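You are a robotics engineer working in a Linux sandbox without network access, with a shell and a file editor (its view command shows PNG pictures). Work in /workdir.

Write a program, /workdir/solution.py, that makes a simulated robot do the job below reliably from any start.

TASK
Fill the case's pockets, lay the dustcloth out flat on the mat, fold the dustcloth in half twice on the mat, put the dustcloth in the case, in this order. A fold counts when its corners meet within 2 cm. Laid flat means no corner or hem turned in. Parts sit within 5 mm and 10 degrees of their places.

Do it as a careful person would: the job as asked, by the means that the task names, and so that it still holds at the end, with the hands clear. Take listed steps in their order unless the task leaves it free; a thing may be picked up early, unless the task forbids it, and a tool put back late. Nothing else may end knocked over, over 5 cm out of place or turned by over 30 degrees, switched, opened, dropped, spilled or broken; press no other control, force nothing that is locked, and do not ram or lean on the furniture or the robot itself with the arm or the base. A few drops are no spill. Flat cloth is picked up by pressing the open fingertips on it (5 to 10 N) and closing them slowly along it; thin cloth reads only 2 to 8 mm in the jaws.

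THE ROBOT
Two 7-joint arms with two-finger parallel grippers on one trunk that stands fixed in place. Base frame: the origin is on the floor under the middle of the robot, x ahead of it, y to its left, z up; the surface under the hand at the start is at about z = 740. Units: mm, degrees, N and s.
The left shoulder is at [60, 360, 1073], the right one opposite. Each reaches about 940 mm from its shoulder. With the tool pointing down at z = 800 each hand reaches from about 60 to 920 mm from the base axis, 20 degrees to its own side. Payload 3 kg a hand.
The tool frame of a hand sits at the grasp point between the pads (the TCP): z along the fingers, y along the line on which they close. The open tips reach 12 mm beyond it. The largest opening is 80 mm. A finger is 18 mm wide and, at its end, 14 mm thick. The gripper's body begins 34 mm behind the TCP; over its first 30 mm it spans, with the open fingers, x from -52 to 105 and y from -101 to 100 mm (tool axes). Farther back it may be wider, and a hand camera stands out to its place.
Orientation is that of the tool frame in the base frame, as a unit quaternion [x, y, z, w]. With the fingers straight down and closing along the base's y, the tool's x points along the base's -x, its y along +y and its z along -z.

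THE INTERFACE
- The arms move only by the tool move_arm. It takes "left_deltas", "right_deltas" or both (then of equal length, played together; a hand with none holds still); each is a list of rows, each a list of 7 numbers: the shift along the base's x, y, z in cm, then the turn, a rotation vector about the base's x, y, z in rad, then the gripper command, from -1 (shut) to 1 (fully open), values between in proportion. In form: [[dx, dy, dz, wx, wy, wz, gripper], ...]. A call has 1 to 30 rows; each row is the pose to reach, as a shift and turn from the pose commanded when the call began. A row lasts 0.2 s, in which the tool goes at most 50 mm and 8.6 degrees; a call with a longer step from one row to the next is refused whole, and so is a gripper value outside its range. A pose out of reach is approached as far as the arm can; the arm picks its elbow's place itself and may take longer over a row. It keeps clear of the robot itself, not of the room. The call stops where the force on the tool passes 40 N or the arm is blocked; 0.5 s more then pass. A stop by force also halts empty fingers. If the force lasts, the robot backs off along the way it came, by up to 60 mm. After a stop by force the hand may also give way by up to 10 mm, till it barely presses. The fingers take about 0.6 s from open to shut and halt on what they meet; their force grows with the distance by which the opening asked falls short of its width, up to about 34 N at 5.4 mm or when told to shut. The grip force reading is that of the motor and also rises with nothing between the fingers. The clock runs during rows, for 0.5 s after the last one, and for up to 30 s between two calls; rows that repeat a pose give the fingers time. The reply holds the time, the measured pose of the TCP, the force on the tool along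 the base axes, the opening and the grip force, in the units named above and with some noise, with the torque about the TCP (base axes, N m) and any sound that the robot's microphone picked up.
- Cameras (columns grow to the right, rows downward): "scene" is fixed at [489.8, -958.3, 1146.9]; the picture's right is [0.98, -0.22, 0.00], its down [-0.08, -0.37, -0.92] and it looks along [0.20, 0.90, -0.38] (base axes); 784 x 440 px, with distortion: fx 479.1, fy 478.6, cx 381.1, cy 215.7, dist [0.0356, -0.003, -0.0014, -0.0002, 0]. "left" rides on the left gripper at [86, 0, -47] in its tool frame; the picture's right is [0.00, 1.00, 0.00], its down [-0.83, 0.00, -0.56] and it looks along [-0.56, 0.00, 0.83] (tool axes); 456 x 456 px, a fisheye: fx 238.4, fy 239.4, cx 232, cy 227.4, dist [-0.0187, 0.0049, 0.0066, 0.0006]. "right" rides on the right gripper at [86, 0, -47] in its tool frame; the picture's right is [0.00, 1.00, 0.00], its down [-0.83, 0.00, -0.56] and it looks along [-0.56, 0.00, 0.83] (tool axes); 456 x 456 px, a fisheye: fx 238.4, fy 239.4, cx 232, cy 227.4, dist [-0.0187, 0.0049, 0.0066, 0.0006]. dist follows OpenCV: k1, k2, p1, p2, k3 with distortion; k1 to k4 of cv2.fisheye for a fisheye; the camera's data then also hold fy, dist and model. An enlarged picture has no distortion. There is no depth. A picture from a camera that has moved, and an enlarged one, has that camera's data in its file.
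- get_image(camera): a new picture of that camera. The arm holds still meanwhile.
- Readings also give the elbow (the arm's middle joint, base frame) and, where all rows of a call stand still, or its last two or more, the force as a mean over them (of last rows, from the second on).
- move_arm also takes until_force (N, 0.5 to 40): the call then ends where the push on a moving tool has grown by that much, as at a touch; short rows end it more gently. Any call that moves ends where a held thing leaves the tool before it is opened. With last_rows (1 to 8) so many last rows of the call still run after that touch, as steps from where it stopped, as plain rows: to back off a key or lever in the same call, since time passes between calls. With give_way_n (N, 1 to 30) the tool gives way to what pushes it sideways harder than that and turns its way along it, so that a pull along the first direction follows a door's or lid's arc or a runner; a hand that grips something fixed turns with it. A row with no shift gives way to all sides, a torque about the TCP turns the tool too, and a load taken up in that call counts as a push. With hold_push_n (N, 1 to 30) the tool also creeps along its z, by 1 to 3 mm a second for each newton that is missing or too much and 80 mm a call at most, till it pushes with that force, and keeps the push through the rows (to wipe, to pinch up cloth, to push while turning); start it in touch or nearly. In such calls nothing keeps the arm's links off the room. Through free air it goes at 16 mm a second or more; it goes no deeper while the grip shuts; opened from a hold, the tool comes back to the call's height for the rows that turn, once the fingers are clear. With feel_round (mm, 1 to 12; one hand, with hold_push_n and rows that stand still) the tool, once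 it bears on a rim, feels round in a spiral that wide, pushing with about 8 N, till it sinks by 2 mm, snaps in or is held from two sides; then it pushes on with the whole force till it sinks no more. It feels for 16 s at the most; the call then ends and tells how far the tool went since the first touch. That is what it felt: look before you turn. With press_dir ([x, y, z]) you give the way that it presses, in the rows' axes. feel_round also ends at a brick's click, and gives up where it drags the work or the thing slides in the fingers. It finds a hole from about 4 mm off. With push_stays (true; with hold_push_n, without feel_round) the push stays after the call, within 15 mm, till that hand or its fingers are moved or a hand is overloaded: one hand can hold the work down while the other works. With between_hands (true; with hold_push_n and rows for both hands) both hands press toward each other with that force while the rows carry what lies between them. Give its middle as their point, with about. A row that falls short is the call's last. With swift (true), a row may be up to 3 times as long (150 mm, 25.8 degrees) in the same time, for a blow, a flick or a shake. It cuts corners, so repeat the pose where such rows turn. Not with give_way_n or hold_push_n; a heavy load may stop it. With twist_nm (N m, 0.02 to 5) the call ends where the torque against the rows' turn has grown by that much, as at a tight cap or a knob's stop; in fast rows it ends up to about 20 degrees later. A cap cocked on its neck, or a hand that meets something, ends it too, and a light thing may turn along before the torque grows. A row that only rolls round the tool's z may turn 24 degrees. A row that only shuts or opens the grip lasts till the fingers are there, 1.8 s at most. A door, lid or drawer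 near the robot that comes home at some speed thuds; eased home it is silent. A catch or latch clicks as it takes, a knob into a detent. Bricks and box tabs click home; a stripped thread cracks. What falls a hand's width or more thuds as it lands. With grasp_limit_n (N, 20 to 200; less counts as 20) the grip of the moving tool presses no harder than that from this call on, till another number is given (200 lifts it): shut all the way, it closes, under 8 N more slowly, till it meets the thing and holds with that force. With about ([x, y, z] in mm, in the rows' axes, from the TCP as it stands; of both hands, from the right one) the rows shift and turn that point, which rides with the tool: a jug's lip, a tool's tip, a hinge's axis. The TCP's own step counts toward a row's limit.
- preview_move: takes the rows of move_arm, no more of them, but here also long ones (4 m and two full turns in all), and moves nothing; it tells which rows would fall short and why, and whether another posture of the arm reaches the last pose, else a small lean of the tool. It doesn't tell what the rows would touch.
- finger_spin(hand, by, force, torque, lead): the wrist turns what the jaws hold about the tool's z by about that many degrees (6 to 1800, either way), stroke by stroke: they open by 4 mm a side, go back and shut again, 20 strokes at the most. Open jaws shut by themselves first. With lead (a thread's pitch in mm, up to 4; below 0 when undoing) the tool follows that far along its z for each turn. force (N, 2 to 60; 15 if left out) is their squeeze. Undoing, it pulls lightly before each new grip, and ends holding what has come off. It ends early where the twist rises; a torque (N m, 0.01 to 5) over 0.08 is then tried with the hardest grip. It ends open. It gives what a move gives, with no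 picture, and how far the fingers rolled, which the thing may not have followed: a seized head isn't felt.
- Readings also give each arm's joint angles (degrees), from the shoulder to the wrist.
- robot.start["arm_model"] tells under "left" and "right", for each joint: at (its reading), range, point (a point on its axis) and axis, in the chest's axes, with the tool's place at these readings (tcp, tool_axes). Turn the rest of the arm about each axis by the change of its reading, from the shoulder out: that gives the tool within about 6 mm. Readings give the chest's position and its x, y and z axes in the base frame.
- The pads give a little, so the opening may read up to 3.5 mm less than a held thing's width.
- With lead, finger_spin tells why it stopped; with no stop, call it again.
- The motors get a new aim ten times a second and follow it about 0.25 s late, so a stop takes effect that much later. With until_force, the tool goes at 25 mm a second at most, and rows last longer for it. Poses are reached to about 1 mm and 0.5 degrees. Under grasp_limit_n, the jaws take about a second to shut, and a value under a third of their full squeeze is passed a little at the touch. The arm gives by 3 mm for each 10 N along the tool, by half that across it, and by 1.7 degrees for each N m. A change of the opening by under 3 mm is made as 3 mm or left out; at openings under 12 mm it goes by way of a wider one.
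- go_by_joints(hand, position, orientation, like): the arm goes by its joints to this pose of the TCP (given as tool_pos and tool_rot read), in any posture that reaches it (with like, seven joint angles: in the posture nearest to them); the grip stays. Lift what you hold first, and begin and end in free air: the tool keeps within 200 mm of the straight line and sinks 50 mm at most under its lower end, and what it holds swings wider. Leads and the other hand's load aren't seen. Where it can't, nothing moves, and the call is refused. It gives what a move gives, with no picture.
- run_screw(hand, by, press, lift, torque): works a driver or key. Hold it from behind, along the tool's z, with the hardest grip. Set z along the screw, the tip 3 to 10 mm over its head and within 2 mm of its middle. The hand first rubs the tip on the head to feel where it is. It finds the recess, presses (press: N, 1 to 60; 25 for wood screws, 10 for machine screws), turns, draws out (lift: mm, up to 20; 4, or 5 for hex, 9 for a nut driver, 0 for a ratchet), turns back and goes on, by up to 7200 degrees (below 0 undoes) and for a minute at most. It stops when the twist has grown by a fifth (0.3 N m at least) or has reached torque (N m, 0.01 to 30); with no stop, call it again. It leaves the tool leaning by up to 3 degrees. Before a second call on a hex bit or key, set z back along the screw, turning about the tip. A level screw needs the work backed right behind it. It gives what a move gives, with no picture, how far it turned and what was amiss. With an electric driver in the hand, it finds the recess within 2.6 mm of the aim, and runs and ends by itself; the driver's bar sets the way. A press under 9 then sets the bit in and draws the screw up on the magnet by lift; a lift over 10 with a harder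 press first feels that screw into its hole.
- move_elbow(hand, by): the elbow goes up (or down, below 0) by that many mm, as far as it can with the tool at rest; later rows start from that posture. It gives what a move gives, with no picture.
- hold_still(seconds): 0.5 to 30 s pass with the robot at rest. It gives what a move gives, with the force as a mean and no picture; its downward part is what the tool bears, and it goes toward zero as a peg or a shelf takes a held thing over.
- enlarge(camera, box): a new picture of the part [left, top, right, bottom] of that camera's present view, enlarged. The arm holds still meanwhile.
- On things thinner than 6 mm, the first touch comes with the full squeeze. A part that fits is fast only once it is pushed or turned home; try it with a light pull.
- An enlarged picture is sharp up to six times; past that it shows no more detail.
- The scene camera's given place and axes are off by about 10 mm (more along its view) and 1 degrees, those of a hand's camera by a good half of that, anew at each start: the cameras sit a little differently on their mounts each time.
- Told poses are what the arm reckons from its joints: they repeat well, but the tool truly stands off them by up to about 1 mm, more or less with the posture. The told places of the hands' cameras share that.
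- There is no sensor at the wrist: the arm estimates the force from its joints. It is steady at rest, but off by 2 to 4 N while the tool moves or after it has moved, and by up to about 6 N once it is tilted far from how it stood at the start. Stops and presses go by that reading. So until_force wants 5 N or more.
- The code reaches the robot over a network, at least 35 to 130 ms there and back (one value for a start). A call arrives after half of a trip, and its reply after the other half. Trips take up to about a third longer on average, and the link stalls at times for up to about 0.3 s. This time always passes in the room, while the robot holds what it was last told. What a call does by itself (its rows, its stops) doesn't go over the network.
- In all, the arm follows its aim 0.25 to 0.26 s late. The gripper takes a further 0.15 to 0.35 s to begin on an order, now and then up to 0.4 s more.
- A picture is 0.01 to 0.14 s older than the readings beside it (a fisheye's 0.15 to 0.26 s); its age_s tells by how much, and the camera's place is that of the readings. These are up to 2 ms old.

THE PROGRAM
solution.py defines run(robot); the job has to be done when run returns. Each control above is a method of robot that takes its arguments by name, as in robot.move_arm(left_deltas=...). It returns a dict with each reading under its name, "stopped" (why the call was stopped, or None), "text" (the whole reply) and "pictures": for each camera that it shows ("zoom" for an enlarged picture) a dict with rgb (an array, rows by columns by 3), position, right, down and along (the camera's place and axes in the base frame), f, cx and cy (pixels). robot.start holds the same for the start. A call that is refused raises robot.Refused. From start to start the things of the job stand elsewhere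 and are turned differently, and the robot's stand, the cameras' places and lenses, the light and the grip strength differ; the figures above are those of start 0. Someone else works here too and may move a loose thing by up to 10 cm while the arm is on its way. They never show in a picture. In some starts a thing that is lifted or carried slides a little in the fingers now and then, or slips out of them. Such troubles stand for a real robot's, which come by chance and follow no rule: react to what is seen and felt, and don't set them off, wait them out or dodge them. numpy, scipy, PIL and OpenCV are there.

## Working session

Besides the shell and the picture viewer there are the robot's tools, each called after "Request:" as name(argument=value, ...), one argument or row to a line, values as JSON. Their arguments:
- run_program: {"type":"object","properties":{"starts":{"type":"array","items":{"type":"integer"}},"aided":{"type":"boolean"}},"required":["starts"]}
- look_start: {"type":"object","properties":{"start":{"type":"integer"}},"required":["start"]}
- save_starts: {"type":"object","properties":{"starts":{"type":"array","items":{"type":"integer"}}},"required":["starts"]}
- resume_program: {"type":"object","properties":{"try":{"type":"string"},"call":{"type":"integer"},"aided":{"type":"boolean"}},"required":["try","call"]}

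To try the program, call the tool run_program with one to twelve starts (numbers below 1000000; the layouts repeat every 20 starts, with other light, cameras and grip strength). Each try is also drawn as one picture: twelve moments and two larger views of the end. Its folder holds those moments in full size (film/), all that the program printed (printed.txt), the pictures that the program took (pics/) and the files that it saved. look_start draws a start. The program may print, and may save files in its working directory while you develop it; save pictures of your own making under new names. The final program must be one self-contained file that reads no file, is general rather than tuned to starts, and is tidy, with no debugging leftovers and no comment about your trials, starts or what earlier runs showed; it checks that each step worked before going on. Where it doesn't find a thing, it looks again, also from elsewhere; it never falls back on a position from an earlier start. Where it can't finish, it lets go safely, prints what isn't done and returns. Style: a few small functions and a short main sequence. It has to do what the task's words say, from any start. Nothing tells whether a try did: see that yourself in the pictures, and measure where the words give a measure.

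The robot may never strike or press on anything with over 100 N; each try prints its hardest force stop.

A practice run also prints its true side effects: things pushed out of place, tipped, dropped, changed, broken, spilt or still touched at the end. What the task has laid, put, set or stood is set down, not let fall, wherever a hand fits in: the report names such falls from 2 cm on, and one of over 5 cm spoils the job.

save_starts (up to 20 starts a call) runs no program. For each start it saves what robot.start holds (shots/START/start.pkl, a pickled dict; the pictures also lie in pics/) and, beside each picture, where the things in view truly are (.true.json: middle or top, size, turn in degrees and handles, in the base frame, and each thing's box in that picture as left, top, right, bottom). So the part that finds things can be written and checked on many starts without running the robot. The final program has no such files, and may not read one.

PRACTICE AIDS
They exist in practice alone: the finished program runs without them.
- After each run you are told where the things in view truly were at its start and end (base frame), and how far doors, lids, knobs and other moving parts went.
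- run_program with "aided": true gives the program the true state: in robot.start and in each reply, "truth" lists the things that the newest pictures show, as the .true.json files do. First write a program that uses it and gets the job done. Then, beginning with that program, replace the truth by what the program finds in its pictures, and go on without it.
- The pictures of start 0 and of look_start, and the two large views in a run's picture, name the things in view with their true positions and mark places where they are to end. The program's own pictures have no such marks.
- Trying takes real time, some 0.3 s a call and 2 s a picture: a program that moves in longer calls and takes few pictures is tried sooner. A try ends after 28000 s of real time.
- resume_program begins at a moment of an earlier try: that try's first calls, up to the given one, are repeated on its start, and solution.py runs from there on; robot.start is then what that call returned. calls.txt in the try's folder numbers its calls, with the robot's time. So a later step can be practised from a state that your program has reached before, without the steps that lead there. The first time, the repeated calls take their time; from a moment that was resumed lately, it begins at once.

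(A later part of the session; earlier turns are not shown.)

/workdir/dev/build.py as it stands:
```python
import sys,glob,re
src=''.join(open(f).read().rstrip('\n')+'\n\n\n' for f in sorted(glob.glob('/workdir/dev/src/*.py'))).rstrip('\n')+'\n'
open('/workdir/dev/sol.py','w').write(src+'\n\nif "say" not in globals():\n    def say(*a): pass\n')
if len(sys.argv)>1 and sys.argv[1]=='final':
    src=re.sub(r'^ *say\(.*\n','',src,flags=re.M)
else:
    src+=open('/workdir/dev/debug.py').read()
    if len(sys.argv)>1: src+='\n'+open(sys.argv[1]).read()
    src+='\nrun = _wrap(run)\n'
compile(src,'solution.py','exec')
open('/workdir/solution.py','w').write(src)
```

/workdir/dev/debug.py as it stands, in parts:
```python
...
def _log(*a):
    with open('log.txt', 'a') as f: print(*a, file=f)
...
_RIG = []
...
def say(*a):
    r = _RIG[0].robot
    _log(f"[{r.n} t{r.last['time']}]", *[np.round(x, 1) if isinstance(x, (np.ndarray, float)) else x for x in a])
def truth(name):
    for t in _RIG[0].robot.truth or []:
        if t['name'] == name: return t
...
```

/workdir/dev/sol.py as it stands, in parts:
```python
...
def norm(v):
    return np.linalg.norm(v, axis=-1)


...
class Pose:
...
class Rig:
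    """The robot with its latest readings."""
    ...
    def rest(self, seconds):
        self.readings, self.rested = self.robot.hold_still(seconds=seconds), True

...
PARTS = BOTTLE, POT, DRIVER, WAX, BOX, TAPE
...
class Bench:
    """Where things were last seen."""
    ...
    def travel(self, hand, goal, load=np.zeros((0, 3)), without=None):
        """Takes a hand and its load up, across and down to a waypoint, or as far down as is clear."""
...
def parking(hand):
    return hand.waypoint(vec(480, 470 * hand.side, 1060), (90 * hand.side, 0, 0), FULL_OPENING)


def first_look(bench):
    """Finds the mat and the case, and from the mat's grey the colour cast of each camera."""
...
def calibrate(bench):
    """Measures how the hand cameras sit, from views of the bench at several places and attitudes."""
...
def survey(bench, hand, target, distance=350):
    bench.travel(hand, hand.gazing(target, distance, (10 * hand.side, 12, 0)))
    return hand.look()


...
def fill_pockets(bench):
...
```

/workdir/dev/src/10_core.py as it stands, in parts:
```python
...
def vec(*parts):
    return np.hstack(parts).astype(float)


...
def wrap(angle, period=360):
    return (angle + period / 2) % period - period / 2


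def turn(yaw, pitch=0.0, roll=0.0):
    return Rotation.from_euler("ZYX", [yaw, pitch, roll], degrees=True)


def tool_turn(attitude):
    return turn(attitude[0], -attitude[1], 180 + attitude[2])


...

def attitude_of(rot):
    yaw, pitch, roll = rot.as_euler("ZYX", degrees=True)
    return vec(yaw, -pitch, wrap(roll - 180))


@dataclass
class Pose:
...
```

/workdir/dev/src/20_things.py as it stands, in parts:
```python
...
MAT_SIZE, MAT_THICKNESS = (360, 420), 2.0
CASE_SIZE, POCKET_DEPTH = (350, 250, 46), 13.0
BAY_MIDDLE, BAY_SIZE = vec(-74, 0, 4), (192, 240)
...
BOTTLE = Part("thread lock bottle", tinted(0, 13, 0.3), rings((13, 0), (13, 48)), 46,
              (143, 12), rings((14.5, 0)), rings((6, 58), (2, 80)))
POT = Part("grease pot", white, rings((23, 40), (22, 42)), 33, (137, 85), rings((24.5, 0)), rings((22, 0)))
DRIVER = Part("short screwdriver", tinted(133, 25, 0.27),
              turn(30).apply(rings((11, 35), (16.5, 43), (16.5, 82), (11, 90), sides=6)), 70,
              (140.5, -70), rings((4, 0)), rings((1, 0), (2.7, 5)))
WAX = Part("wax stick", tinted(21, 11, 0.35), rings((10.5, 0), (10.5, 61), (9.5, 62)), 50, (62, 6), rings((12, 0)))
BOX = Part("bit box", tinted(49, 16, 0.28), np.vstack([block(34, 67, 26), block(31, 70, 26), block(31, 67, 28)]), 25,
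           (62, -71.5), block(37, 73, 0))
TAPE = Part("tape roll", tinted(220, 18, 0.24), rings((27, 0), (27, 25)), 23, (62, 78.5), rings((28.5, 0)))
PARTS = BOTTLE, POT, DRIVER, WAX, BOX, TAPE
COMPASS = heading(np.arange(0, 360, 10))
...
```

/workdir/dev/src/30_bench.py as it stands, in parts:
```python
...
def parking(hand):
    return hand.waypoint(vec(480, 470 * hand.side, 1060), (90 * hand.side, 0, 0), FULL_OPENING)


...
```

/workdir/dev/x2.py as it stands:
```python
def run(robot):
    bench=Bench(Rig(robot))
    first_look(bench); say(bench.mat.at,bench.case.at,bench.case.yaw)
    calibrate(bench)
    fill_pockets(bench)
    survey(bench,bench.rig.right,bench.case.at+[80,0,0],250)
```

View /workdir/start0/pics/000_scene.png

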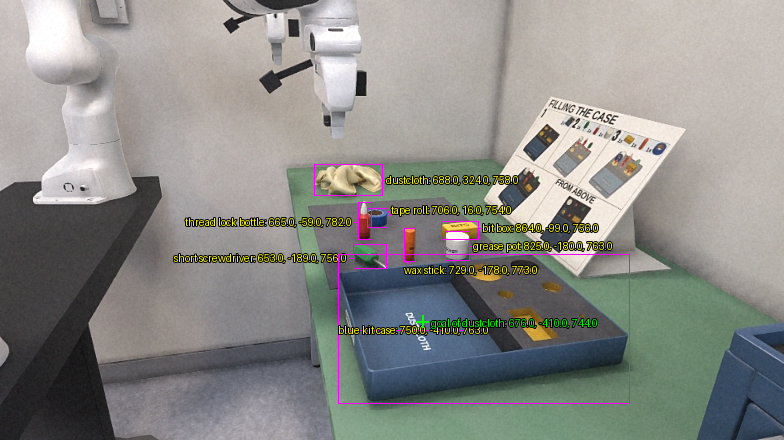

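```bash
cd /workdir && ls runs/008_start0 runs/008_start0/film runs/005_start0 && cat runs/008_start0/log.txt | head -80; cat runs/008_start0/printed.txt | head -20; tail -5 runs/008_start0/calls.txt; nproc; free -g
```

```text
runs/005_start0:
calls.txt
film
film.png
pics
printed.txt
shots.pkl
solution.py

runs/008_start0:
calls.txt
film
film.png
log.txt
pics
printed.txt
shots.pkl
solution.py

runs/008_start0/film:
00_0s.png
01_18s.png
02_34s.png
03_57s.png
04_69s.png
05_87s.png
06_98s.png
07_116s.png
08_133s.png
09_157s.png
10_176s.png
11_197s.png
[5 t2.9] [742. -56. 742.] [ 742.5 -407.5  740. ] 0.0
[37 t34.8] mounts [ 2.1  4.3  3.7 -1.2  2.4 -4.7] [  2.3   3.5 -11.9  -2.9   1.1   6.3]
   [stop] 38 stopped in row 15 (left hand): the force on the tool passed its limit at 45 N (the readings are from after the
[41 t48.2] find thread lock bottle 6 1.4 [662.6 -57.8 742. ] -95.0
[41 t48.2] find grease pot 8 0.2 [ 823.6 -179.9  742. ] -101.5
[41 t48.2] find short screwdriver 4 0.9 [ 669.1 -229.   756.3] 108.4
[41 t48.2] find wax stick 6 1.0 [ 727.9 -179.7  742. ] 175.0
[41 t48.2] find bit box 6 0.5 [863.9 -99.  742. ] 95.0
[41 t48.2] find tape roll 3 0.4 [703.9  17.  742. ] 165.0
[41 t48.2] plan thread lock bottle True right [662.6 -57.8 788.   10.   20.    0.   80. ] [ 885.5 -395.5  819.   -15.    20.     0.    80. ]
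[44 t52.4] find thread lock bottle 6 0.0 [663.1 -58.7 742. ] -171.6
[44 t52.4] take thread lock bottle [663.1 -58.7 742. ] [665.0, -59.0, 782.0] [663.1 -58.7 788.   10.   20.    0.   80. ]
[48 t58.8] gripped 24.6 25.9 [-0.2 -0.2 -0.2] [-0.1  0.   1. ]
[53 t64.1] pocket thread lock bottle 3 0.0 [ 893.5 -398.1  786. ] -3.3 expected [ 885.5 -395.5  786. ]
[56 t66.5] pocket thread lock bottle 3 0.0 [ 893.1 -398.1  786. ] -1.9 expected [ 893.5 -398.1  786. ]
[62 t72.0] insert thread lock bottle depth 12.9 aimed 13.0 [-0.1  0.6  0.1] [-1.7 -1.5  0.4] [ 892.9 -398.2  818.8  -15.2   19.6    0.3    0. ]
[66 t78.2] find grease pot 8 0.3 [ 823.6 -179.7  742. ] -140.2
[66 t78.2] find short screwdriver 6 0.9 [ 669.6 -228.3  756.3] 126.9
[66 t78.2] find wax stick 6 1.0 [ 728.2 -179.3  742. ] 175.0
[66 t78.2] find bit box 6 0.4 [863.8 -99.2 742. ] 94.9
[66 t78.2] find tape roll 3 0.4 [704.   17.1 742. ] 169.8
[66 t78.2] plan grease pot True right [ 823.6 -179.7  775.    24.8   20.     0.    37.9] [ 887.1 -325.1  806.   -30.    20.     0.    37.9]
[69 t82.4] find grease pot 3 0.0 [ 823.5 -180.   742. ] 90.3
[69 t82.4] take grease pot [ 823.5 -180.   742. ] [825.0, -180.0, 763.0] [ 823.5 -180.   775.    24.8   20.     0.    37.9]
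[73 t88.6] gripped 44.2 45.8 [ 0.3 -0.7 -0.5] [ 0.2 -0.8  0.2]
[78 t93.5] pocket grease pot 3 0.2 [ 886.9 -325.3  773. ] -5.0 expected [ 887.1 -325.1  786. ]
[84 t99.1] insert grease pot depth 13.0 aimed 13.0 [-0.2 -0.5  0. ] [-1.3 -0.3  1.5] [ 886.9 -325.3  805.5  -30.1   20.2   -0.     0. ]
[88 t105.1] find short screwdriver 3 1.0 [ 668.2 -229.5  756.3] 129.8
[88 t105.1] find wax stick 6 1.0 [ 727.8 -179.8  742. ] 175.0
[88 t105.1] find bit box 6 0.4 [863.9 -99.1 742. ] 94.6
[88 t105.1] find tape roll 3 0.4 [704.1  16.8 742. ] -145.8
[88 t105.1] plan short screwdriver True right [ 640.9 -165.   760.   -67.1   45.     0.    57.8] [ 887.8 -482.9  821.  -135.   -45.     0.    57.8]
[91 t110.0] pocket short screwdriver 3 0.0 [ 890.3 -480.1  786. ] -0.0 expected [ 890.4 -480.3  786. ]
[94 t114.1] find short screwdriver 3 0.6 [ 668.4 -228.9  756.3] 135.0
[94 t114.1] take short screwdriver [ 668.4 -228.9  756.3] [653.0, -189.0, 756.0] [ 640.9 -164.6  760.   -66.9   45.     0.    57.8]
[98 t120.5] gripped 32.2 33.0 [-0.1  0.4  0.5] [-2.   1.9  1.3]
[106 t131.1] insert short screwdriver depth 29.6 aimed 30.0 [-0.5 -0.4  0.4] [ 0.2 -1.1 -0.9] [ 887.3 -483.1  826.4 -134.8  -45.4    0.4    0. ]
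[110 t139.2] find wax stick 6 0.9 [ 728.1 -179.9  742. ] 165.0
[110 t139.2] find bit box 5 0.5 [863.7 -99.3 742. ] 94.4
[110 t139.2] find tape roll 3 0.4 [704.2  16.6 742. ] 169.9
[110 t139.2] plan wax stick True right [ 728.1 -179.9  792.     0.    20.     0.    45. ] [ 811.8 -404.1  823.   -15.    20.     0.    45. ]
[113 t142.9] find wax stick 6 0.1 [ 727.8 -178.5  742. ] -95.0
[113 t142.9] take wax stick [ 727.8 -178.5  742. ] [729.0, -178.0, 773.0] [ 727.8 -178.5  792.     0.    20.     0.    45. ]
[117 t149.3] gripped 19.9 20.9 [0.  0.9 0.4] [-1.3 -1.   0.2]
[122 t154.0] pocket wax stick 3 0.2 [ 812.3 -404.1  786. ] -5.0 expected [ 811.8 -404.1  786. ]
[128 t159.5] insert wax stick depth 11.9 aimed 13.0 [-0.1  0.5  1.1] [-1.9 -0.1  2.3] [ 812.3 -404.   823.4  -14.5   19.8   -0.4    0. ]
[132 t165.8] find bit box 5 0.4 [863.3 -99.4 742. ] 94.5
[132 t165.8] find tape roll 3 0.4 [703.8  16.7 742. ] 163.6
[132 t165.8] plan bit box False None None None
[135 t170.6] find bit box 6 0.5 [863.6 -99.2 742. ] 94.6
[135 t170.6] find tape roll 3 0.4 [704.1  16.8 742. ] 165.0
[135 t170.6] plan tape roll True right [704.1  16.8 765.   15.   20.    0.   32.9] [ 812.3 -331.6  796.   -30.    20.     0.    32.9]
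[138 t174.1] find tape roll 3 0.1 [704.1  15.8 742. ] 150.1
[138 t174.1] take tape roll [704.1  15.8 742. ] [706.0, 16.0, 754.0] [704.1  15.8 765.   15.   20.    0.   32.9]
[142 t180.4] gripped 51.8 54.0 [0.2 0.2 0.3] [-1.1 -1.5  1.1]
[147 t185.6] pocket tape roll 3 0.0 [ 812.2 -332.1  786. ] 4.4 expected [ 812.3 -331.6  786. ]
[153 t190.9] insert tape roll depth 7.0 aimed 7.2 [-0.8 -0.6  0.2] [-1.3 -1.4  1.5] [ 812.5 -332.3  802.1  -30.    20.1    0.3    0. ]
[157 t196.8] find bit box 6 0.5 [863.8 -99.  742. ] 94.8
[157 t196.8] plan bit box False None None None
real 169 cpu 21
solution.py:666: UserWarning: Gimbal lock detected. Setting third angle to zero since it is not possible to uniquely determine all angles.
  for transfer.target in sorted(targets, key=lambda target: strain(target * held.inverse())):
solution.py:667: UserWarning: Gimbal lock detected. Setting third angle to zero since it is not possible to uniquely determine all angles.
  if possible(transfer.target * held.inverse(), min(transfer.width + 12, FULL_OPENING), may_drop):
Traceback (most recent call last):
  File "solution.py", line 886, in run
    try: fn(rec)
         ~~^^^^^
  File "solution.py", line 895, in run
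    fill_pockets(bench)
    ~~~~~~~~~~~~^^^^^^^
  File "solution.py", line 846, in fill_pockets
    raise Trouble("not in its pocket: " + ", ".join(part.name for part in loose))
<run_path>.Trouble: not in its pocket: bit box
153 190.9 s move_arm
154 193.1 s move_arm
155 195.8 s move_arm
156 196.8 s hold_still
157 196.9 s get_image
2
               total        used        free      shared  buff/cache   available
Mem:               3           0           3           0           0           3
Swap:              0           0           0
```

```bash
cd /workdir && python3 - <<'E'
import re
p='dev/src/10_core.py'; s=open(p).read()
s=s.replace('''    return turn(attitude[0], -attitude[1], 180 + attitude[2])
''','''    return Rotation.from_euler("ZXY", [attitude[0], attitude[2], -attitude[1]], degrees=True) * turn(0, 0, 180)


def attitude_of(rot):
    facing, roll, pitch = (rot * turn(0, 0, 180)).as_euler("ZXY", degrees=True)
    return vec(facing, -pitch, roll)
''')
s=s.replace('''def attitude_of(rot):
    yaw, pitch, roll = rot.as_euler("ZYX", degrees=True)
    return vec(yaw, -pitch, wrap(roll - 180))


''','')
open(p,'w').write(s)
p='dev/src/20_things.py'; s=open(p).read()
s=s.replace("PARTS = BOTTLE, POT, DRIVER, WAX, BOX, TAPE","PARTS = BOTTLE, POT, DRIVER, BOX, WAX, TAPE").replace("(350, 250, 46), 13.0","(350, 250, 46), 14.0")
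open(p,'w').write(s)
p='dev/src/30_bench.py'; s=open(p).read()
s=s.replace("vec(480, 470 * hand.side, 1060), (90 * hand.side, 0, 0)","vec(450, 330 * hand.side, 1080), (180, 0, 0)")
open(p,'w').write(s)
E
python3 dev/build.py dev/x2.py; python3 - <<'E'
import json,glob
for t in json.load(open(glob.glob('/workdir/shots/0/pics/*scene.true.json')[0])):
    print(t) if isinstance(t,dict) and 'cloth' in t.get('name','') else None
import pickle
S=pickle.load(open('/workdir/runs/005_start0/shots.pkl','rb'))
print([(i,s.get('cam'),s.get('tag'),s['rgb'].shape) for i,s in enumerate(S)])
E
```

```text
[(0, 'left', 'over', (456, 456, 3)), (1, 'left', 'touch', (456, 456, 3)), (2, 'left', 'pinched', (456, 456, 3)), (3, 'left', 'lift', (456, 456, 3)), (4, 'scene', '', (440, 784, 3)), (5, 'left', 'hang', (456, 456, 3)), (6, 'right', '', (456, 456, 3)), (7, 'right', '', (456, 456, 3)), (8, 'scene', '', (440, 784, 3))]
```

Request:
run_program(
  starts=[0,1,2,3],
  aided=true,
)

```text
start 0: the program ran to its end; ended at 242 s after 191 calls; force stops 0; side effects: none; picture: runs/009_start0/film.png
truly, at the start (base frame, mm): grease pot middle [825.0, -180.0, 763.0], turned -66.0 degrees; thread lock bottle middle [665.0, -59.0, 782.0], turned 81.0 degrees; tape roll middle [706.0, 16.0, 754.0], turned 122.0 degrees; wax stick middle [729.0, -178.0, 773.0], turned 35.0 degrees; bit box middle [864.0, -99.0, 756.0], turned 4.0 degrees; short screwdriver middle [653.0, -189.0, 756.0], turned -157.0 degrees; dustcloth middle [688.0, 324.0, 758.0], its own corners [[596.0, 329.0, 741.0], [684.0, 242.0, 741.0], [751.0, 237.0, 741.0], [733.0, 454.0, 741.0]], 28% lying open; mat top [745.0, -50.0, 742.0], turned -90.0 degrees; case top [676.0, -410.0, 744.0],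 turned -90.0 degrees; blue kit case middle [750.0, -410.0, 763.0], turned -90.0 degrees
truly, at the end (base frame, mm): grease pot middle [888.0, -326.0, 793.0], turned -120.0 degrees; thread lock bottle middle [894.0, -397.0, 812.0], turned 57.0 degrees; tape roll middle [814.0, -333.0, 784.0], turned 79.0 degrees; wax stick middle [814.0, -405.0, 803.0], turned 25.0 degrees; bit box middle [814.0, -482.0, 786.0], turned -90.0 degrees; short screwdriver middle [891.0, -481.0, 794.0], turned 135.0 degrees; dustcloth middle [688.0, 324.0, 758.0], its own corners [[596.0, 329.0, 741.0], [684.0, 242.0, 741.0], [751.0, 237.0, 741.0], [733.0, 454.0, 741.0]], 28% lying open; mat top [745.0, -50.0, 742.0], turned -90.0 degrees; case top [676.0, -410.0, 744.0], turned -90.0 degrees; blue kit case middle [750.0, -410.0, 763.0], turned -90.0 degrees; leaflet middle [1107.0, -102.0, 873.0], turned -91.0 degrees

start 1: the program crashed; ended at 255 s after 185 calls; force stops 0; side effects: none; picture: runs/009_start1/film.png
truly, at the start (base frame, mm): grease pot middle [800.0, -145.0, 763.0], turned 154.0 degrees; thread lock bottle middle [725.0, -9.0, 782.0], turned 126.0 degrees; tape roll middle [704.0, 90.0, 754.0], turned -142.0 degrees; wax stick middle [707.0, -184.0, 773.0], turned 174.0 degrees; bit box middle [843.0, -47.0, 756.0], turned 106.0 degrees; short screwdriver middle [674.0, -93.0, 756.0], turned -121.0 degrees; dustcloth middle [698.0, 334.0, 760.0], its own corners [[600.0, 328.0, 741.0], [695.0, 259.0, 741.0], [737.0, 260.0, 741.0], [759.0, 448.0, 741.0]], 27% lying open; mat top [745.0, -50.0, 742.0], turned -90.0 degrees; case top [676.0, -410.0, 744.0], turned -90.0 degrees
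truly, at the end (base frame, mm): grease pot middle [888.0, -325.0, 793.0], turned 128.0 degrees; thread lock bottle middle [895.0, -399.0, 812.0], turned 95.0 degrees; tape roll middle [816.0, -333.0, 784.0], turned -42.0 degrees; wax stick middle [814.0, -404.0, 803.0], turned 155.0 degrees; bit box middle [816.0, -483.0, 786.0], turned 90.0 degrees; short screwdriver middle [674.0, -93.0, 756.0], turned -121.0 degrees; dustcloth middle [698.0, 334.0, 760.0], its own corners [[600.0, 328.0, 741.0], [695.0, 259.0, 741.0], [737.0, 260.0, 741.0], [759.0, 448.0, 741.0]], 27% lying open; mat top [745.0, -50.0, 742.0], turned -90.0 degrees; case top [676.0, -410.0, 744.0], turned -90.0 degrees; leaflet middle [1093.0, -50.0, 873.0], turned -86.0 degrees
Traceback (most recent call last):
  File "solution.py", line 886, in run
    try: fn(rec)
         ~~^^^^^
  File "solution.py", line 895, in run
    fill_pockets(bench)
    ~~~~~~~~~~~~^^^^^^^
  File "solution.py", line 846, in fill_pockets
    raise Trouble("not in its pocket: " + ", ".join(part.name for part in loose))
<run_path>.Trouble: not in its pocket: short screwdriver

start 2: the program crashed; ended at 338 s after 246 calls; force stops 0; side effects: none; picture: runs/009_start2/film.png
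truly, at the start (base frame, mm): grease pot middle [569.0, -9.0, 763.0], turned -73.0 degrees; thread lock bottle middle [814.0, -138.0, 782.0], turned 134.0 degrees; tape roll middle [686.0, 84.0, 754.0], turned 114.0 degrees; wax stick middle [644.0, -12.0, 773.0], turned -165.0 degrees; bit box middle [802.0, 19.0, 756.0], turned 44.0 degrees; short screwdriver middle [641.0, -147.0, 756.0], turned -140.0 degrees; dustcloth middle [740.0, 330.0, 760.0], its own corners [[664.0, 384.0, 742.0], [701.0, 263.0, 742.0], [727.0, 242.0, 749.0], [851.0, 407.0, 741.0]], 25% lying open; mat top [745.0, -50.0, 742.0], turned -90.0 degrees; case top [676.0, -410.0, 744.0], turned -90.0 degrees; blue kit case middle [750.0, -410.0, 763.0], turned -90.0 degrees
truly, at the end (base frame, mm): grease pot middle [890.0, -327.0, 802.0], turned -90.0 degrees; thread lock bottle middle [895.0, -400.0, 812.0], turned 123.0 degrees; tape roll middle [814.0, -333.0, 784.0], turned 68.0 degrees; wax stick middle [814.0, -406.0, 803.0], turned 159.0 degrees; bit box middle [802.0, 19.0, 756.0], turned 44.0 degrees; short screwdriver middle [891.0, -483.0, 794.0], turned 134.0 degrees; dustcloth middle [740.0, 330.0, 760.0], its own corners [[664.0, 384.0, 742.0], [701.0, 263.0, 742.0], [727.0, 242.0, 749.0], [851.0, 407.0, 741.0]], 25% lying open; mat top [745.0, -50.0, 742.0], turned -90.0 degrees; case top [676.0, -410.0, 744.0], turned -91.0 degrees
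Traceback (most recent call last):
  File "solution.py", line 886, in run
    try: fn(rec)
         ~~^^^^^
  File "solution.py", line 895, in run
    fill_pockets(bench)
    ~~~~~~~~~~~~^^^^^^^
  File "solution.py", line 846, in fill_pockets
    raise Trouble("not in its pocket: " + ", ".join(part.name for part in loose))
<run_path>.Trouble: not in its pocket: bit box

start 3: the program crashed; ended at 218 s after 166 calls; force stops 0; side effects: none; picture: runs/009_start3/film.png
truly, at the start (base frame, mm): grease pot middle [860.0, -196.0, 763.0], turned -108.0 degrees; thread lock bottle middle [654.0, 113.0, 782.0], turned -171.0 degrees; tape roll middle [772.0, -125.0, 754.0], turned -140.0 degrees; wax stick middle [701.0, -183.0, 773.0], turned -90.0 degrees; bit box middle [622.0, 34.0, 756.0], turned 163.0 degrees; short screwdriver middle [733.0, 13.0, 756.0], turned 178.0 degrees; dustcloth middle [698.0, 352.0, 761.0], its own corners [[609.0, 356.0, 741.0], [687.0, 277.0, 742.0], [727.0, 260.0, 741.0], [761.0, 471.0, 742.0]], 24% lying open; mat top [745.0, -50.0, 742.0], turned -90.0 degrees; case top [676.0, -410.0, 744.0], turned -90.0 degrees; blue kit case middle [750.0, -410.0, 763.0], turned -90.0 degrees
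truly, at the end (base frame, mm): grease pot middle [888.0, -326.0, 793.0], turned -130.0 degrees; thread lock bottle middle [895.0, -398.0, 812.0], turned 143.0 degrees; tape roll middle [813.0, -331.0, 784.0], turned -174.0 degrees; wax stick middle [814.0, -404.0, 803.0], turned -100.0 degrees; bit box middle [814.0, -481.0, 786.0], turned 91.0 degrees; short screwdriver middle [733.0, 13.0, 756.0], turned 178.0 degrees; dustcloth middle [698.0, 352.0, 761.0], its own corners [[609.0, 356.0, 741.0], [687.0, 277.0, 742.0], [727.0, 260.0, 741.0], [761.0, 471.0, 742.0]], 24% lying open; mat top [745.0, -50.0, 742.0], turned -90.0 degrees; case top [676.0, -410.0, 744.0], turned -90.0 degrees; leaflet middle [1039.0, -195.0, 873.0], turned -89.0 degrees
Traceback (most recent call last):
  File "solution.py", line 886, in run
    try: fn(rec)
         ~~^^^^^
  File "solution.py", line 895, in run
    fill_pockets(bench)
    ~~~~~~~~~~~~^^^^^^^
  File "solution.py", line 846, in fill_pockets
    raise Trouble("not in its pocket: " + ", ".join(part.name for part in loose))
<run_path>.Trouble: not in its pocket: short screwdriver
```

```bash
cd /workdir && for s in 1 3; do grep -E "driver|stop|text" runs/009_start$s/log.txt | head -30; echo; done; grep -v "find" runs/009_start2/log.txt | cut -c1-220
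```

```text
[41 t50.8] find short screwdriver 3 0.8 [ 714.6 -112.9  756.3] 135.0
[63 t79.1] find short screwdriver 5 0.7 [ 713.5 -115.4  756.3] 142.7
[85 t106.4] find short screwdriver 5 0.9 [ 714.7 -113.   756.3] 163.5
[85 t106.4] plan short screwdriver False None None None
[88 t117.6] find short screwdriver 4 0.7 [ 713.7 -114.7  756.3] 141.3
   [stop] 106 stopped in row 1 (right hand): the force on the tool changed by as much as was asked; the commanded pose now l
   [stop] 107 stopped in row 2 (right hand): it sank and bears again, or is held from two sides; the commanded pose is now t
[112 t151.8] find short screwdriver 4 0.9 [ 712.9 -115.7  756.3] 142.7
[134 t178.7] find short screwdriver 5 0.7 [ 712.7 -116.2  756.3] 146.3
   [stop] 144 stopped in row 6 (right hand): the held thing left the tool; the commanded pose is now the measured one
[161 t215.9] find short screwdriver 4 0.8 [ 712.7 -116.9  756.3] 146.3
   [text] 172 ['right hand out of reach, approached as far as the arm can: row 18 (row 18: the arm is stretched; short by 8.0 mm and 4.0 degrees)']
[185 t254.4] find short screwdriver 4 0.7 [ 713.6 -114.2  756.3] 152.4
[185 t254.4] plan short screwdriver False None None None

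[41 t55.7] find short screwdriver 3 0.7 [731.1 -31.2 756.3] 71.6
[66 t87.9] find short screwdriver 3 0.8 [729.6 -30.7 756.3] 71.6
[91 t119.3] find short screwdriver 3 0.8 [729.4 -31.  756.3] 71.6
[94 t122.9] plan short screwdriver False None None None
[97 t131.3] find short screwdriver 3 0.7 [730.2 -30.8 756.3] 71.6
[122 t163.7] find short screwdriver 3 0.9 [728.7 -31.  756.3] 71.6
[144 t191.8] find short screwdriver 3 0.7 [729.6 -31.1 756.3] 135.0
[166 t218.0] find short screwdriver 3 0.9 [729.7 -31.  756.3] 71.6
[166 t218.0] plan short screwdriver False None None None

[5 t3.7] [739. -50. 742.] [ 740.  -402.5  740. ] -1.0
[37 t36.0] mounts [-4.5 -3.8  5.1  0.5 -3.6  8. ] [ 0.4  7.5 -5.6  3.4 -5.5 -3. ]
[41 t52.3] plan thread lock bottle True right [ 815.4 -139.4  788.    -5.    20.     0.    80. ] [ 883.2 -393.   818.   -16.    20.    -0.    80. ]
[44 t56.2] take thread lock bottle [ 813.9 -138.8  742. ] [814.0, -138.0, 782.0] [ 813.9 -138.8  788.    -5.    20.     0.    80. ]
[48 t61.7] gripped 24.8 26.0 [0.8 0.2 1.1] [0.  0.9 1.2]
[53 t66.2] pocket thread lock bottle 3 0.0 [ 894.3 -399.2  786. ] -5.0 expected [ 883.2 -393.   786. ]
[56 t68.5] pocket thread lock bottle 3 0.0 [ 894.2 -399.3  786. ] -0.8 expected [ 894.3 -399.2  786. ]
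[62 t74.2] insert thread lock bottle depth 14.2 aimed 14.0 [-0.1 -0.  -0.2] [-0.6  1.  -1. ] [ 895.  -399.5  819.1  -16.1   19.9   -0.     0. ]
[66 t80.6] plan grease pot True right [569.7  -9.1 775.   25.   20.   -0.   38. ] [ 889.5 -326.2  805.   -31.    20.    -0.    38. ]
[69 t85.7] take grease pot [569.5 -10.3 742. ] [569.0, -9.0, 763.0] [569.5 -10.3 775.   25.   20.   -0.   38. ]
[73 t92.3] gripped 43.9 46.0 [-0.1  0.   0.7] [ 0.1  1.6 -1. ]
   [stop] 76 stopped in row 11 (right hand): the held thing left the tool; the commanded pose is now the measured one
[78 t97.2] pocket grease pot 3 0.9 [ 890.6 -329.7  772. ] -0.0 expected [ 889.5 -326.2  786. ]
[87 t110.3] plan grease pot True right [ 746.3 -219.5  775.    -0.4   20.    -0.    58. ] [ 890.6 -329.7  805.   -31.    20.    -0.    58. ]
[93 t117.7] plan grease pot True right [ 746.4 -219.5  775.    -0.2   20.     0.    58. ] [ 890.6 -329.7  805.   -31.    20.    -0.    58. ]
[99 t125.3] plan grease pot True right [ 746.6 -219.2  775.    -0.2   20.    -0.    58. ] [ 890.6 -329.7  805.   -31.    20.    -0.    58. ]
[105 t132.5] plan grease pot True right [ 747.2 -218.8  775.    -0.3   20.    -0.    58. ] [ 890.6 -329.7  805.   -31.    20.     0.    58. ]
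[108 t136.7] take grease pot [ 745.3 -222.1  742. ] [747.0, -223.0, 765.0] [ 745.3 -222.1  775.    -0.3   20.    -0.    58. ]
[112 t143.3] gripped 42.8 46.0 [0.4 0.1 1.9] [0.3 0.8 2. ]
[117 t147.6] pocket grease pot 3 0.1 [ 888.1 -326.5  772. ] -4.5 expected [ 890.6 -329.7  786. ]
   [stop] 123 stopped in row 1 (right hand): the force on the tool changed by as much as was asked; the commanded pose now l
[123 t153.5] insert grease pot depth 4.4 aimed 14.0 [0.8 0.3 9.6] [-0.3  0.8 -1.8] [ 888.4 -326.7  806.9  -30.7   20.2   -0.2    0. ]
[127 t159.8] plan short screwdriver False right [ 625.  -127.1  760.   -51.5    0.    -0.    58. ] [ 583.5 -163.8  760.   -30.     0.    -0.    58. ]
[130 t163.9] take short screwdriver [ 669.4 -180.2  756.3] [641.0, -147.0, 756.0] [ 623.9 -127.   760.   -49.5   -0.    -0.    58. ]
[134 t170.4] gripped 31.7 33.0 [-0.3  0.3  0.2] [ 0.1  0.3 -0.1]
   [stop] 138 stopped in row 1 (right hand): the force on the tool changed by as much as was asked; the commanded pose now l
[142 t180.1] plan short screwdriver False right [ 596.2 -171.1  760.   -28.1   25.    -0.    45. ] [ 553.5 -133.7  760.  -210.    25.    -0.    45. ]
[145 t184.1] take short screwdriver [ 535.7 -135.9  756.3] [606.0, -176.0, 756.0] [ 596.  -171.5  760.   -30.5   25.    -0.    45. ]
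[149 t190.3] gripped 32.0 33.0 [-0.  -0.3 -0.3] [-0.4  1.9 -1.8]
   [stop] 153 stopped in row 1 (right hand): the force on the tool changed by as much as was asked; the commanded pose now l
[161 t212.8] plan short screwdriver False right [ 562.9 -142.3  760.  -217.    25.     0.    45. ] [ 553.5 -103.8  760.   -30.    25.    -0.    45. ]
[165 t221.7] take short screwdriver [ 505.2 -103.6  756.3] [541.0, -127.0, 757.0] [ 564.7 -140.5  760.  -211.8   25.    -0.    45. ]
[169 t227.8] gripped 32.2 33.0 [ 0.8 -0.3 -0.4] [1.2 2.2 0.8]
   [stop] 173 stopped in row 1 (right hand): the force on the tool changed by as much as was asked; the commanded pose now l
[177 t241.8] plan short screwdriver True right [ 552.1 -104.4  760.   -35.2   45.    -0.    45. ] [ 886.2 -484.1  821.  -136.   -45.     0.    45. ]
[180 t247.2] pocket short screwdriver 3 0.0 [ 892.  -481.7  786. ] -0.5 expected [ 888.9 -481.5  786. ]
[183 t251.9] take short screwdriver [ 611.  -140.8  756.3] [574.0, -117.0, 758.0] [ 551.1 -104.5  760.   -31.3   45.    -0.    45. ]
[187 t258.4] gripped 32.2 33.0 [0.6 0.6 0.2] [-0.2  0.1 -3.2]
[195 t269.7] insert short screwdriver depth 31.4 aimed 30.6 [-0.  -0.3 -0.8] [ 2.2  1.5 -0.7] [ 889.2 -484.5  825.2 -135.5  -44.7   -0.1    0. ]
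[199 t277.9] plan bit box False None None None
[202 t283.4] plan wax stick True right [643.5 -11.2 792.   20.   20.   -0.   45. ] [ 814.8 -404.4  822.   -16.    20.    -0.    45. ]
[205 t286.8] take wax stick [644.2 -12.9 742. ] [644.0, -12.0, 773.0] [644.2 -12.9 792.   20.   20.   -0.   45. ]
[209 t293.6] gripped 20.0 20.9 [ 0.5 -0.4  0. ] [-1.   1.5 -1.7]
[214 t299.1] pocket wax stick 3 0.2 [ 813.8 -406.2  786. ] -5.0 expected [ 814.8 -404.4  786. ]
[220 t304.8] insert wax stick depth 14.3 aimed 14.0 [-0.1 -0.4 -0.3] [-0.2  0.1  0.6] [ 814.2 -406.3  822.   -15.8   20.    -0.1    0. ]
[224 t311.3] plan tape roll True right [686.5  84.5 765.   15.1  20.   -0.   32.9] [ 815.1 -333.7  795.   -31.    20.    -0.    32.9]
[227 t314.7] take tape roll [686.  83. 742.] [686.0, 84.0, 754.0] [686.   83.  765.   15.1  20.   -0.   32.9]
[231 t321.1] gripped 52.7 53.8 [-0.3  0.1  0. ] [ 0.9  0.4 -0.3]
[236 t326.4] pocket tape roll 3 0.0 [ 814.1 -333.7  786. ] -0.1 expected [ 815.1 -333.7  786. ]
[242 t331.8] insert tape roll depth 6.4 aimed 7.1 [-0.4 -0.5  0.7] [ 0.8  0.9 -2.2] [ 813.9 -333.5  801.9  -31.1   20.    -0.1    0. ]
[246 t338.1] plan bit box False None None None
real 275 cpu 29
```

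```bash
cd /workdir && cat >> dev/debug.py <<'E'
import glob as _glob
def checkpoint(bench, name='cp', **extra):
    rig = bench.rig; rig.rest(0.5); r = rig.robot
    state = dict(time=r.last['time'], pos=vec(r.last['left_tool_pos'], r.last['right_tool_pos']), call=r.n, lens={c: dict(p) for c, p in r.start['pictures'].items()},
                 hands={h.name: (h.mount, h.grey, h.opening) for h in rig.hands}, mat=(bench.mat.at, bench.mat.rot.as_quat()), case=(bench.case.at, bench.case.rot.as_quat()),
                 parts={p.name: (q.at, q.rot.as_quat()) for p, q in bench.parts.items()}, extra=extra)
    _pk.dump(state, open(f'{name}_{r.n}.pkl', 'wb')); say('CHECKPOINT', name, r.n)
def restore(robot):
    best = None
    for f in _glob.glob('/workdir/runs/*/cp*.pkl'):
        s = _pk.load(open(f, 'rb'))
        d = abs(s['time'] - robot.start['time']) + norm(s['pos'] - vec(robot.start['left_tool_pos'], robot.start['right_tool_pos']))
        if best is None or d < best[0]: best = d, s, f
    d, s, f = best; _log('restored', f, d)
    robot.start = dict(robot.start, pictures=s['lens']); robot.n = s['call']
    bench = Bench(Rig(robot)); P = lambda a: Pose(a[0], Rotation.from_quat(a[1]))
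    for h in bench.rig.hands: h.mount, h.grey, h.opening = s['hands'][h.name]
    bench.mat, bench.case = P(s['mat']), P(s['case'])
    bench.parts = {p: P(s['parts'][p.name]) for p in PARTS if p.name in s['parts']}
    bench.extra = s['extra']
    return bench
def tcloth():
    t = truth('dustcloth')
    return t and (np.array(t['own_corners']), t.get('lies_open'))
def scene():
    _RIG[0].robot.get_image(camera='scene')
E
cat > dev/x2.py <<'E'
def run(robot):
    bench=Bench(Rig(robot))
    first_look(bench); say(bench.mat.at,bench.case.at,bench.case.yaw)
    calibrate(bench)
    checkpoint(bench,'cpa')
    try: fill_pockets(bench)
    except Trouble as e: say(e)
    survey(bench,bench.rig.right,bench.case.at+[80,0,0],250)
    bench.travel(bench.rig.right,parking(bench.rig.right))
    checkpoint(bench,'cpb')
E
python3 dev/build.py dev/x2.py; python3 - <<'E'
import json,glob,numpy as np
for n in range(20):
    for f in sorted(glob.glob(f'/workdir/shots/{n}/pics/*.true.json')):
        J=json.load(open(f)); J=J if isinstance(J,list) else J.get('things',J)
        t=[t for t in J if 'dustcloth'==t.get('name')]
        if t:
            t=t[0]
            if n==0: print(t)
            print(n,t['centre'],(np.array(t['own_corners'])-t['centre'])[:,:2].astype(int).tolist(),[int(c[2]) for c in t['own_corners']]); break
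E
```

```text
{'name': 'dustcloth', 'centre': [688.0, 324.0, 758.0], 'corners': [[696.0, 211.0, 752.0], [797.0, 342.0, 745.0], [727.0, 460.0, 750.0], [596.0, 329.0, 741.0]], 'top_z': 801.0, 'own_corners': [[596.0, 329.0, 741.0], [684.0, 242.0, 741.0], [751.0, 237.0, 741.0], [733.0, 454.0, 741.0]], 'lies_open': 0.28, 'box': [233, 178, 345, 266]}
0 [688.0, 324.0, 758.0] [[-92, 5], [-4, -82], [63, -87], [45, 130]] [741, 741, 741, 741]
1 [698.0, 334.0, 760.0] [[-98, -6], [-3, -75], [39, -74], [61, 114]] [741, 741, 741, 741]
2 [740.0, 330.0, 760.0] [[-76, 54], [-39, -67], [-13, -88], [111, 77]] [742, 742, 749, 741]
3 [698.0, 352.0, 761.0] [[-89, 4], [-11, -75], [29, -92], [63, 119]] [741, 742, 741, 742]
4 [804.0, 258.0, 764.0] [[-71, 40], [-26, -70], [15, -91], [73, 111]] [741, 740, 741, 743]
5 [678.0, 293.0, 761.0] [[-86, 18], [-13, -88], [17, -93], [49, 114]] [741, 741, 741, 763]
6 [698.0, 323.0, 762.0] [[-75, 27], [1, -67], [45, -86], [32, 93]] [741, 742, 741, 741]
7 [719.0, 287.0, 761.0] [[-85, 14], [2, -69], [59, -89], [44, 133]] [741, 742, 741, 742]
8 [673.0, 304.0, 761.0] [[-95, 0], [-26, -82], [24, -96], [86, 100]] [741, 741, 741, 741]
9 [735.0, 329.0, 763.0] [[-80, 39], [-41, -70], [-12, -91], [57, 86]] [741, 741, 741, 750]
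10 [766.0, 313.0, 762.0] [[-83, 1], [-1, -83], [40, -84], [25, 123]] [741, 741, 741, 743]
11 [796.0, 403.0, 764.0] [[-68, 44], [-21, -65], [18, -100], [87, 100]] [741, 742, 741, 743]
12 [701.0, 410.0, 762.0] [[-75, 45], [-48, -67], [-20, -85], [117, 83]] [741, 741, 741, 744]
13 [715.0, 290.0, 762.0] [[-72, 43], [-26, -70], [19, -96], [101, 83]] [741, 742, 741, 742]
14 [715.0, 302.0, 762.0] [[-83, 50], [-47, -77], [-17, -97], [107, 89]] [741, 741, 741, 742]
15 [793.0, 322.0, 762.0] [[-69, 54], [-31, -74], [18, -99], [54, 121]] [741, 741, 741, 741]
16 [814.0, 305.0, 762.0] [[-55, 51], [-42, -55], [-11, -98], [103, 63]] [741, 742, 741, 743]
17 [767.0, 323.0, 761.0] [[-86, 21], [1, -69], [47, -82], [48, 126]] [741, 741, 741, 741]
18 [758.0, 315.0, 762.0] [[-71, 56], [-43, -67], [-8, -95], [83, 106]] [741, 741, 741, 760]
19 [755.0, 326.0, 760.0] [[-81, 29], [-14, -74], [23, -92], [71, 115]] [741, 742, 741, 742]
```

Request:
run_program(
  starts=[0,4,5,6],
  aided=true,
)

```text
start 0: the program ran to its end; ended at 312 s after 235 calls; force stops 0; side effects: none; picture: runs/010_start0/film.png
truly, at the start (base frame, mm): grease pot middle [825.0, -180.0, 763.0], turned -66.0 degrees; thread lock bottle middle [665.0, -59.0, 782.0], turned 81.0 degrees; tape roll middle [706.0, 16.0, 754.0], turned 122.0 degrees; wax stick middle [729.0, -178.0, 773.0], turned 35.0 degrees; bit box middle [864.0, -99.0, 756.0], turned 4.0 degrees; short screwdriver middle [653.0, -189.0, 756.0], turned -157.0 degrees; dustcloth middle [688.0, 324.0, 758.0], its own corners [[596.0, 329.0, 741.0], [684.0, 242.0, 741.0], [751.0, 237.0, 741.0], [733.0, 454.0, 741.0]], 28% lying open; mat top [745.0, -50.0, 742.0], turned -90.0 degrees; case top [676.0, -410.0, 744.0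], turned -90.0 degrees; blue kit case middle [750.0, -410.0, 763.0], turned -90.0 degrees
truly, at the end (base frame, mm): grease pot middle [888.0, -326.0, 793.0], turned -116.0 degrees; thread lock bottle middle [895.0, -398.0, 812.0], turned 57.0 degrees; tape roll middle [813.0, -332.0, 784.0], turned 77.0 degrees; wax stick middle [814.0, -405.0, 803.0], turned 25.0 degrees; bit box middle [812.0, -482.0, 786.0], turned -90.0 degrees; short screwdriver middle [653.0, -189.0, 756.0], turned -157.0 degrees; dustcloth middle [688.0, 324.0, 758.0], its own corners [[596.0, 329.0, 741.0], [684.0, 242.0, 741.0], [751.0, 237.0, 741.0], [733.0, 454.0, 741.0]], 28% lying open; mat top [745.0, -50.0, 742.0], turned -90.0 degrees; case top [676.0, -410.0, 744.0], turned -90.0 degrees

start 4: the program ran to its end; ended at 221 s after 166 calls; force stops 0; side effects: none; picture: runs/010_start4/film.png
truly, at the start (base frame, mm): grease pot middle [625.0, 47.0, 763.0], turned 94.0 degrees; thread lock bottle middle [718.0, 119.0, 782.0], turned 86.0 degrees; tape roll middle [808.0, -160.0, 754.0], turned -58.0 degrees; wax stick middle [802.0, 55.0, 773.0], turned -166.0 degrees; bit box middle [664.0, -173.0, 756.0], turned 96.0 degrees; short screwdriver middle [761.0, -34.0, 756.0], turned -142.0 degrees; dustcloth middle [804.0, 258.0, 764.0], its own corners [[733.0, 298.0, 741.0], [778.0, 188.0, 740.0], [819.0, 167.0, 741.0], [877.0, 369.0, 743.0]], 24% lying open; mat top [745.0, -50.0, 742.0], turned -90.0 degrees; case top [676.0, -410.0, 744.0], turned -90.0 degrees
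truly, at the end (base frame, mm): grease pot middle [889.0, -326.0, 793.0], turned 50.0 degrees; thread lock bottle middle [895.0, -398.0, 812.0], turned 52.0 degrees; tape roll middle [813.0, -333.0, 784.0], turned -82.0 degrees; wax stick middle [813.0, -404.0, 803.0], turned 159.0 degrees; bit box middle [814.0, -481.0, 786.0], turned 90.0 degrees; short screwdriver middle [761.0, -34.0, 756.0], turned -142.0 degrees; dustcloth middle [804.0, 258.0, 764.0], its own corners [[733.0, 298.0, 741.0], [778.0, 188.0, 740.0], [819.0, 167.0, 741.0], [877.0, 369.0, 743.0]], 24% lying open; mat top [745.0, -50.0, 742.0], turned -90.0 degrees; case top [676.0, -410.0, 744.0], turned -90.0 degrees

start 5: the program ran to its end; ended at 341 s after 254 calls; force stops 1, the hardest at 40 N; side effects: none; picture: runs/010_start5/film.png
truly, at the start (base frame, mm): grease pot middle [825.0, -181.0, 763.0], turned 37.0 degrees; thread lock bottle middle [814.0, -59.0, 782.0], turned 137.0 degrees; tape roll middle [739.0, -116.0, 754.0], turned -124.0 degrees; wax stick middle [650.0, 56.0, 773.0], turned -39.0 degrees; bit box middle [764.0, 38.0, 756.0], turned 165.0 degrees; short screwdriver middle [652.0, -92.0, 756.0], turned -166.0 degrees; dustcloth middle [678.0, 293.0, 761.0], its own corners [[592.0, 311.0, 741.0], [665.0, 205.0, 741.0], [695.0, 200.0, 741.0], [727.0, 407.0, 763.0]], 22% lying open; mat top [745.0, -50.0, 742.0], turned -90.0 degrees; case top [676.0, -410.0, 744.0], turned -90.0 degrees
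truly, at the end (base frame, mm): grease pot middle [887.0, -326.0, 793.0], turned 1.0 degrees; thread lock bottle middle [895.0, -399.0, 812.0], turned 174.0 degrees; tape roll middle [813.0, -332.0, 784.0], turned -112.0 degrees; wax stick middle [813.0, -404.0, 803.0], turned -75.0 degrees; bit box middle [812.0, -483.0, 786.0], turned 90.0 degrees; short screwdriver middle [652.0, -92.0, 756.0], turned -166.0 degrees; dustcloth middle [678.0, 293.0, 761.0], its own corners [[592.0, 311.0, 741.0], [665.0, 205.0, 741.0], [695.0, 200.0, 741.0], [727.0, 407.0, 763.0]], 22% lying open; mat top [745.0, -50.0, 742.0], turned -90.0 degrees; case top [675.0, -410.0, 744.0], turned -90.0 degrees

start 6: the program ran to its end; ended at 214 s after 160 calls; force stops 0; side effects: none; picture: runs/010_start6/film.png
truly, at the start (base frame, mm): grease pot middle [594.0, -171.0, 763.0], turned 162.0 degrees; thread lock bottle middle [871.0, -150.0, 782.0], turned -91.0 degrees; tape roll middle [693.0, 76.0, 754.0], turned 87.0 degrees; wax stick middle [816.0, -7.0, 773.0], turned 95.0 degrees; bit box middle [779.0, -149.0, 756.0], turned -94.0 degrees; short screwdriver middle [686.0, -51.0, 756.0], turned -143.0 degrees; dustcloth middle [698.0, 323.0, 762.0], its own corners [[623.0, 350.0, 741.0], [699.0, 256.0, 742.0], [743.0, 237.0, 741.0], [730.0, 416.0, 741.0]], 20% lying open; mat top [745.0, -50.0, 742.0], turned -90.0 degrees; case top [676.0, -410.0, 744.0], turned -90.0 degrees; blue kit case middle [750.0, -410.0, 763.0], turned -90.0 degrees
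truly, at the end (base frame, mm): grease pot middle [888.0, -326.0, 793.0], turned 133.0 degrees; thread lock bottle middle [895.0, -399.0, 812.0], turned -101.0 degrees; tape roll middle [814.0, -333.0, 784.0], turned 42.0 degrees; wax stick middle [814.0, -404.0, 803.0], turned 75.0 degrees; bit box middle [814.0, -482.0, 786.0], turned -90.0 degrees; short screwdriver middle [686.0, -51.0, 756.0], turned -143.0 degrees; dustcloth middle [698.0, 323.0, 762.0], its own corners [[623.0, 350.0, 741.0], [699.0, 256.0, 742.0], [743.0, 237.0, 741.0], [730.0, 416.0, 741.0]], 20% lying open; mat top [745.0, -50.0, 742.0], turned -90.0 degrees; case top [676.0, -410.0, 744.0], turned -90.0 degrees
```

```bash
cd /workdir && ls runs/010_start0 && grep -E "driver|stop|text|CHECK" runs/010_start0/log.txt | grep -v find | cut -c1-230; grep -E "stop|text" runs/010_start5/log.txt | cut -c1-200
```

```text
calls.txt
cpa_38.pkl
cpb_235.pkl
film
film.png
log.txt
pics
printed.txt
shots.pkl
solution.py
[38 t36.5] CHECKPOINT cpa 38
[89 t101.3] plan short screwdriver False None None None
   [stop] 154 stopped in row 1 (right hand): the force on the tool changed by as much as was asked; the commanded pose now l
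[230 t290.1] plan short screwdriver False None None None
[230 t290.1] not in its pocket: short screwdriver
[235 t311.9] CHECKPOINT cpb 235
   [stop] 55 stopped in row 6 (right hand): the held thing left the tool; the commanded pose is now the measured one
   [stop] 135 stopped in row 6 (right hand): the held thing left the tool; the commanded pose is now the measured one
   [stop] 148 stopped in row 17 (right hand): the force on the tool passed its limit at 40 N (the readings are from after th
   [stop] 173 stopped in row 1 (right hand): the force on the tool changed by as much as was asked; the commanded pose now l
   [stop] 174 stopped in row 2 (right hand): it sank and bears again, or is held from two sides; the commanded pose is now t
   [stop] 211 stopped in row 6 (right hand): the held thing left the tool; the commanded pose is now the measured one
```

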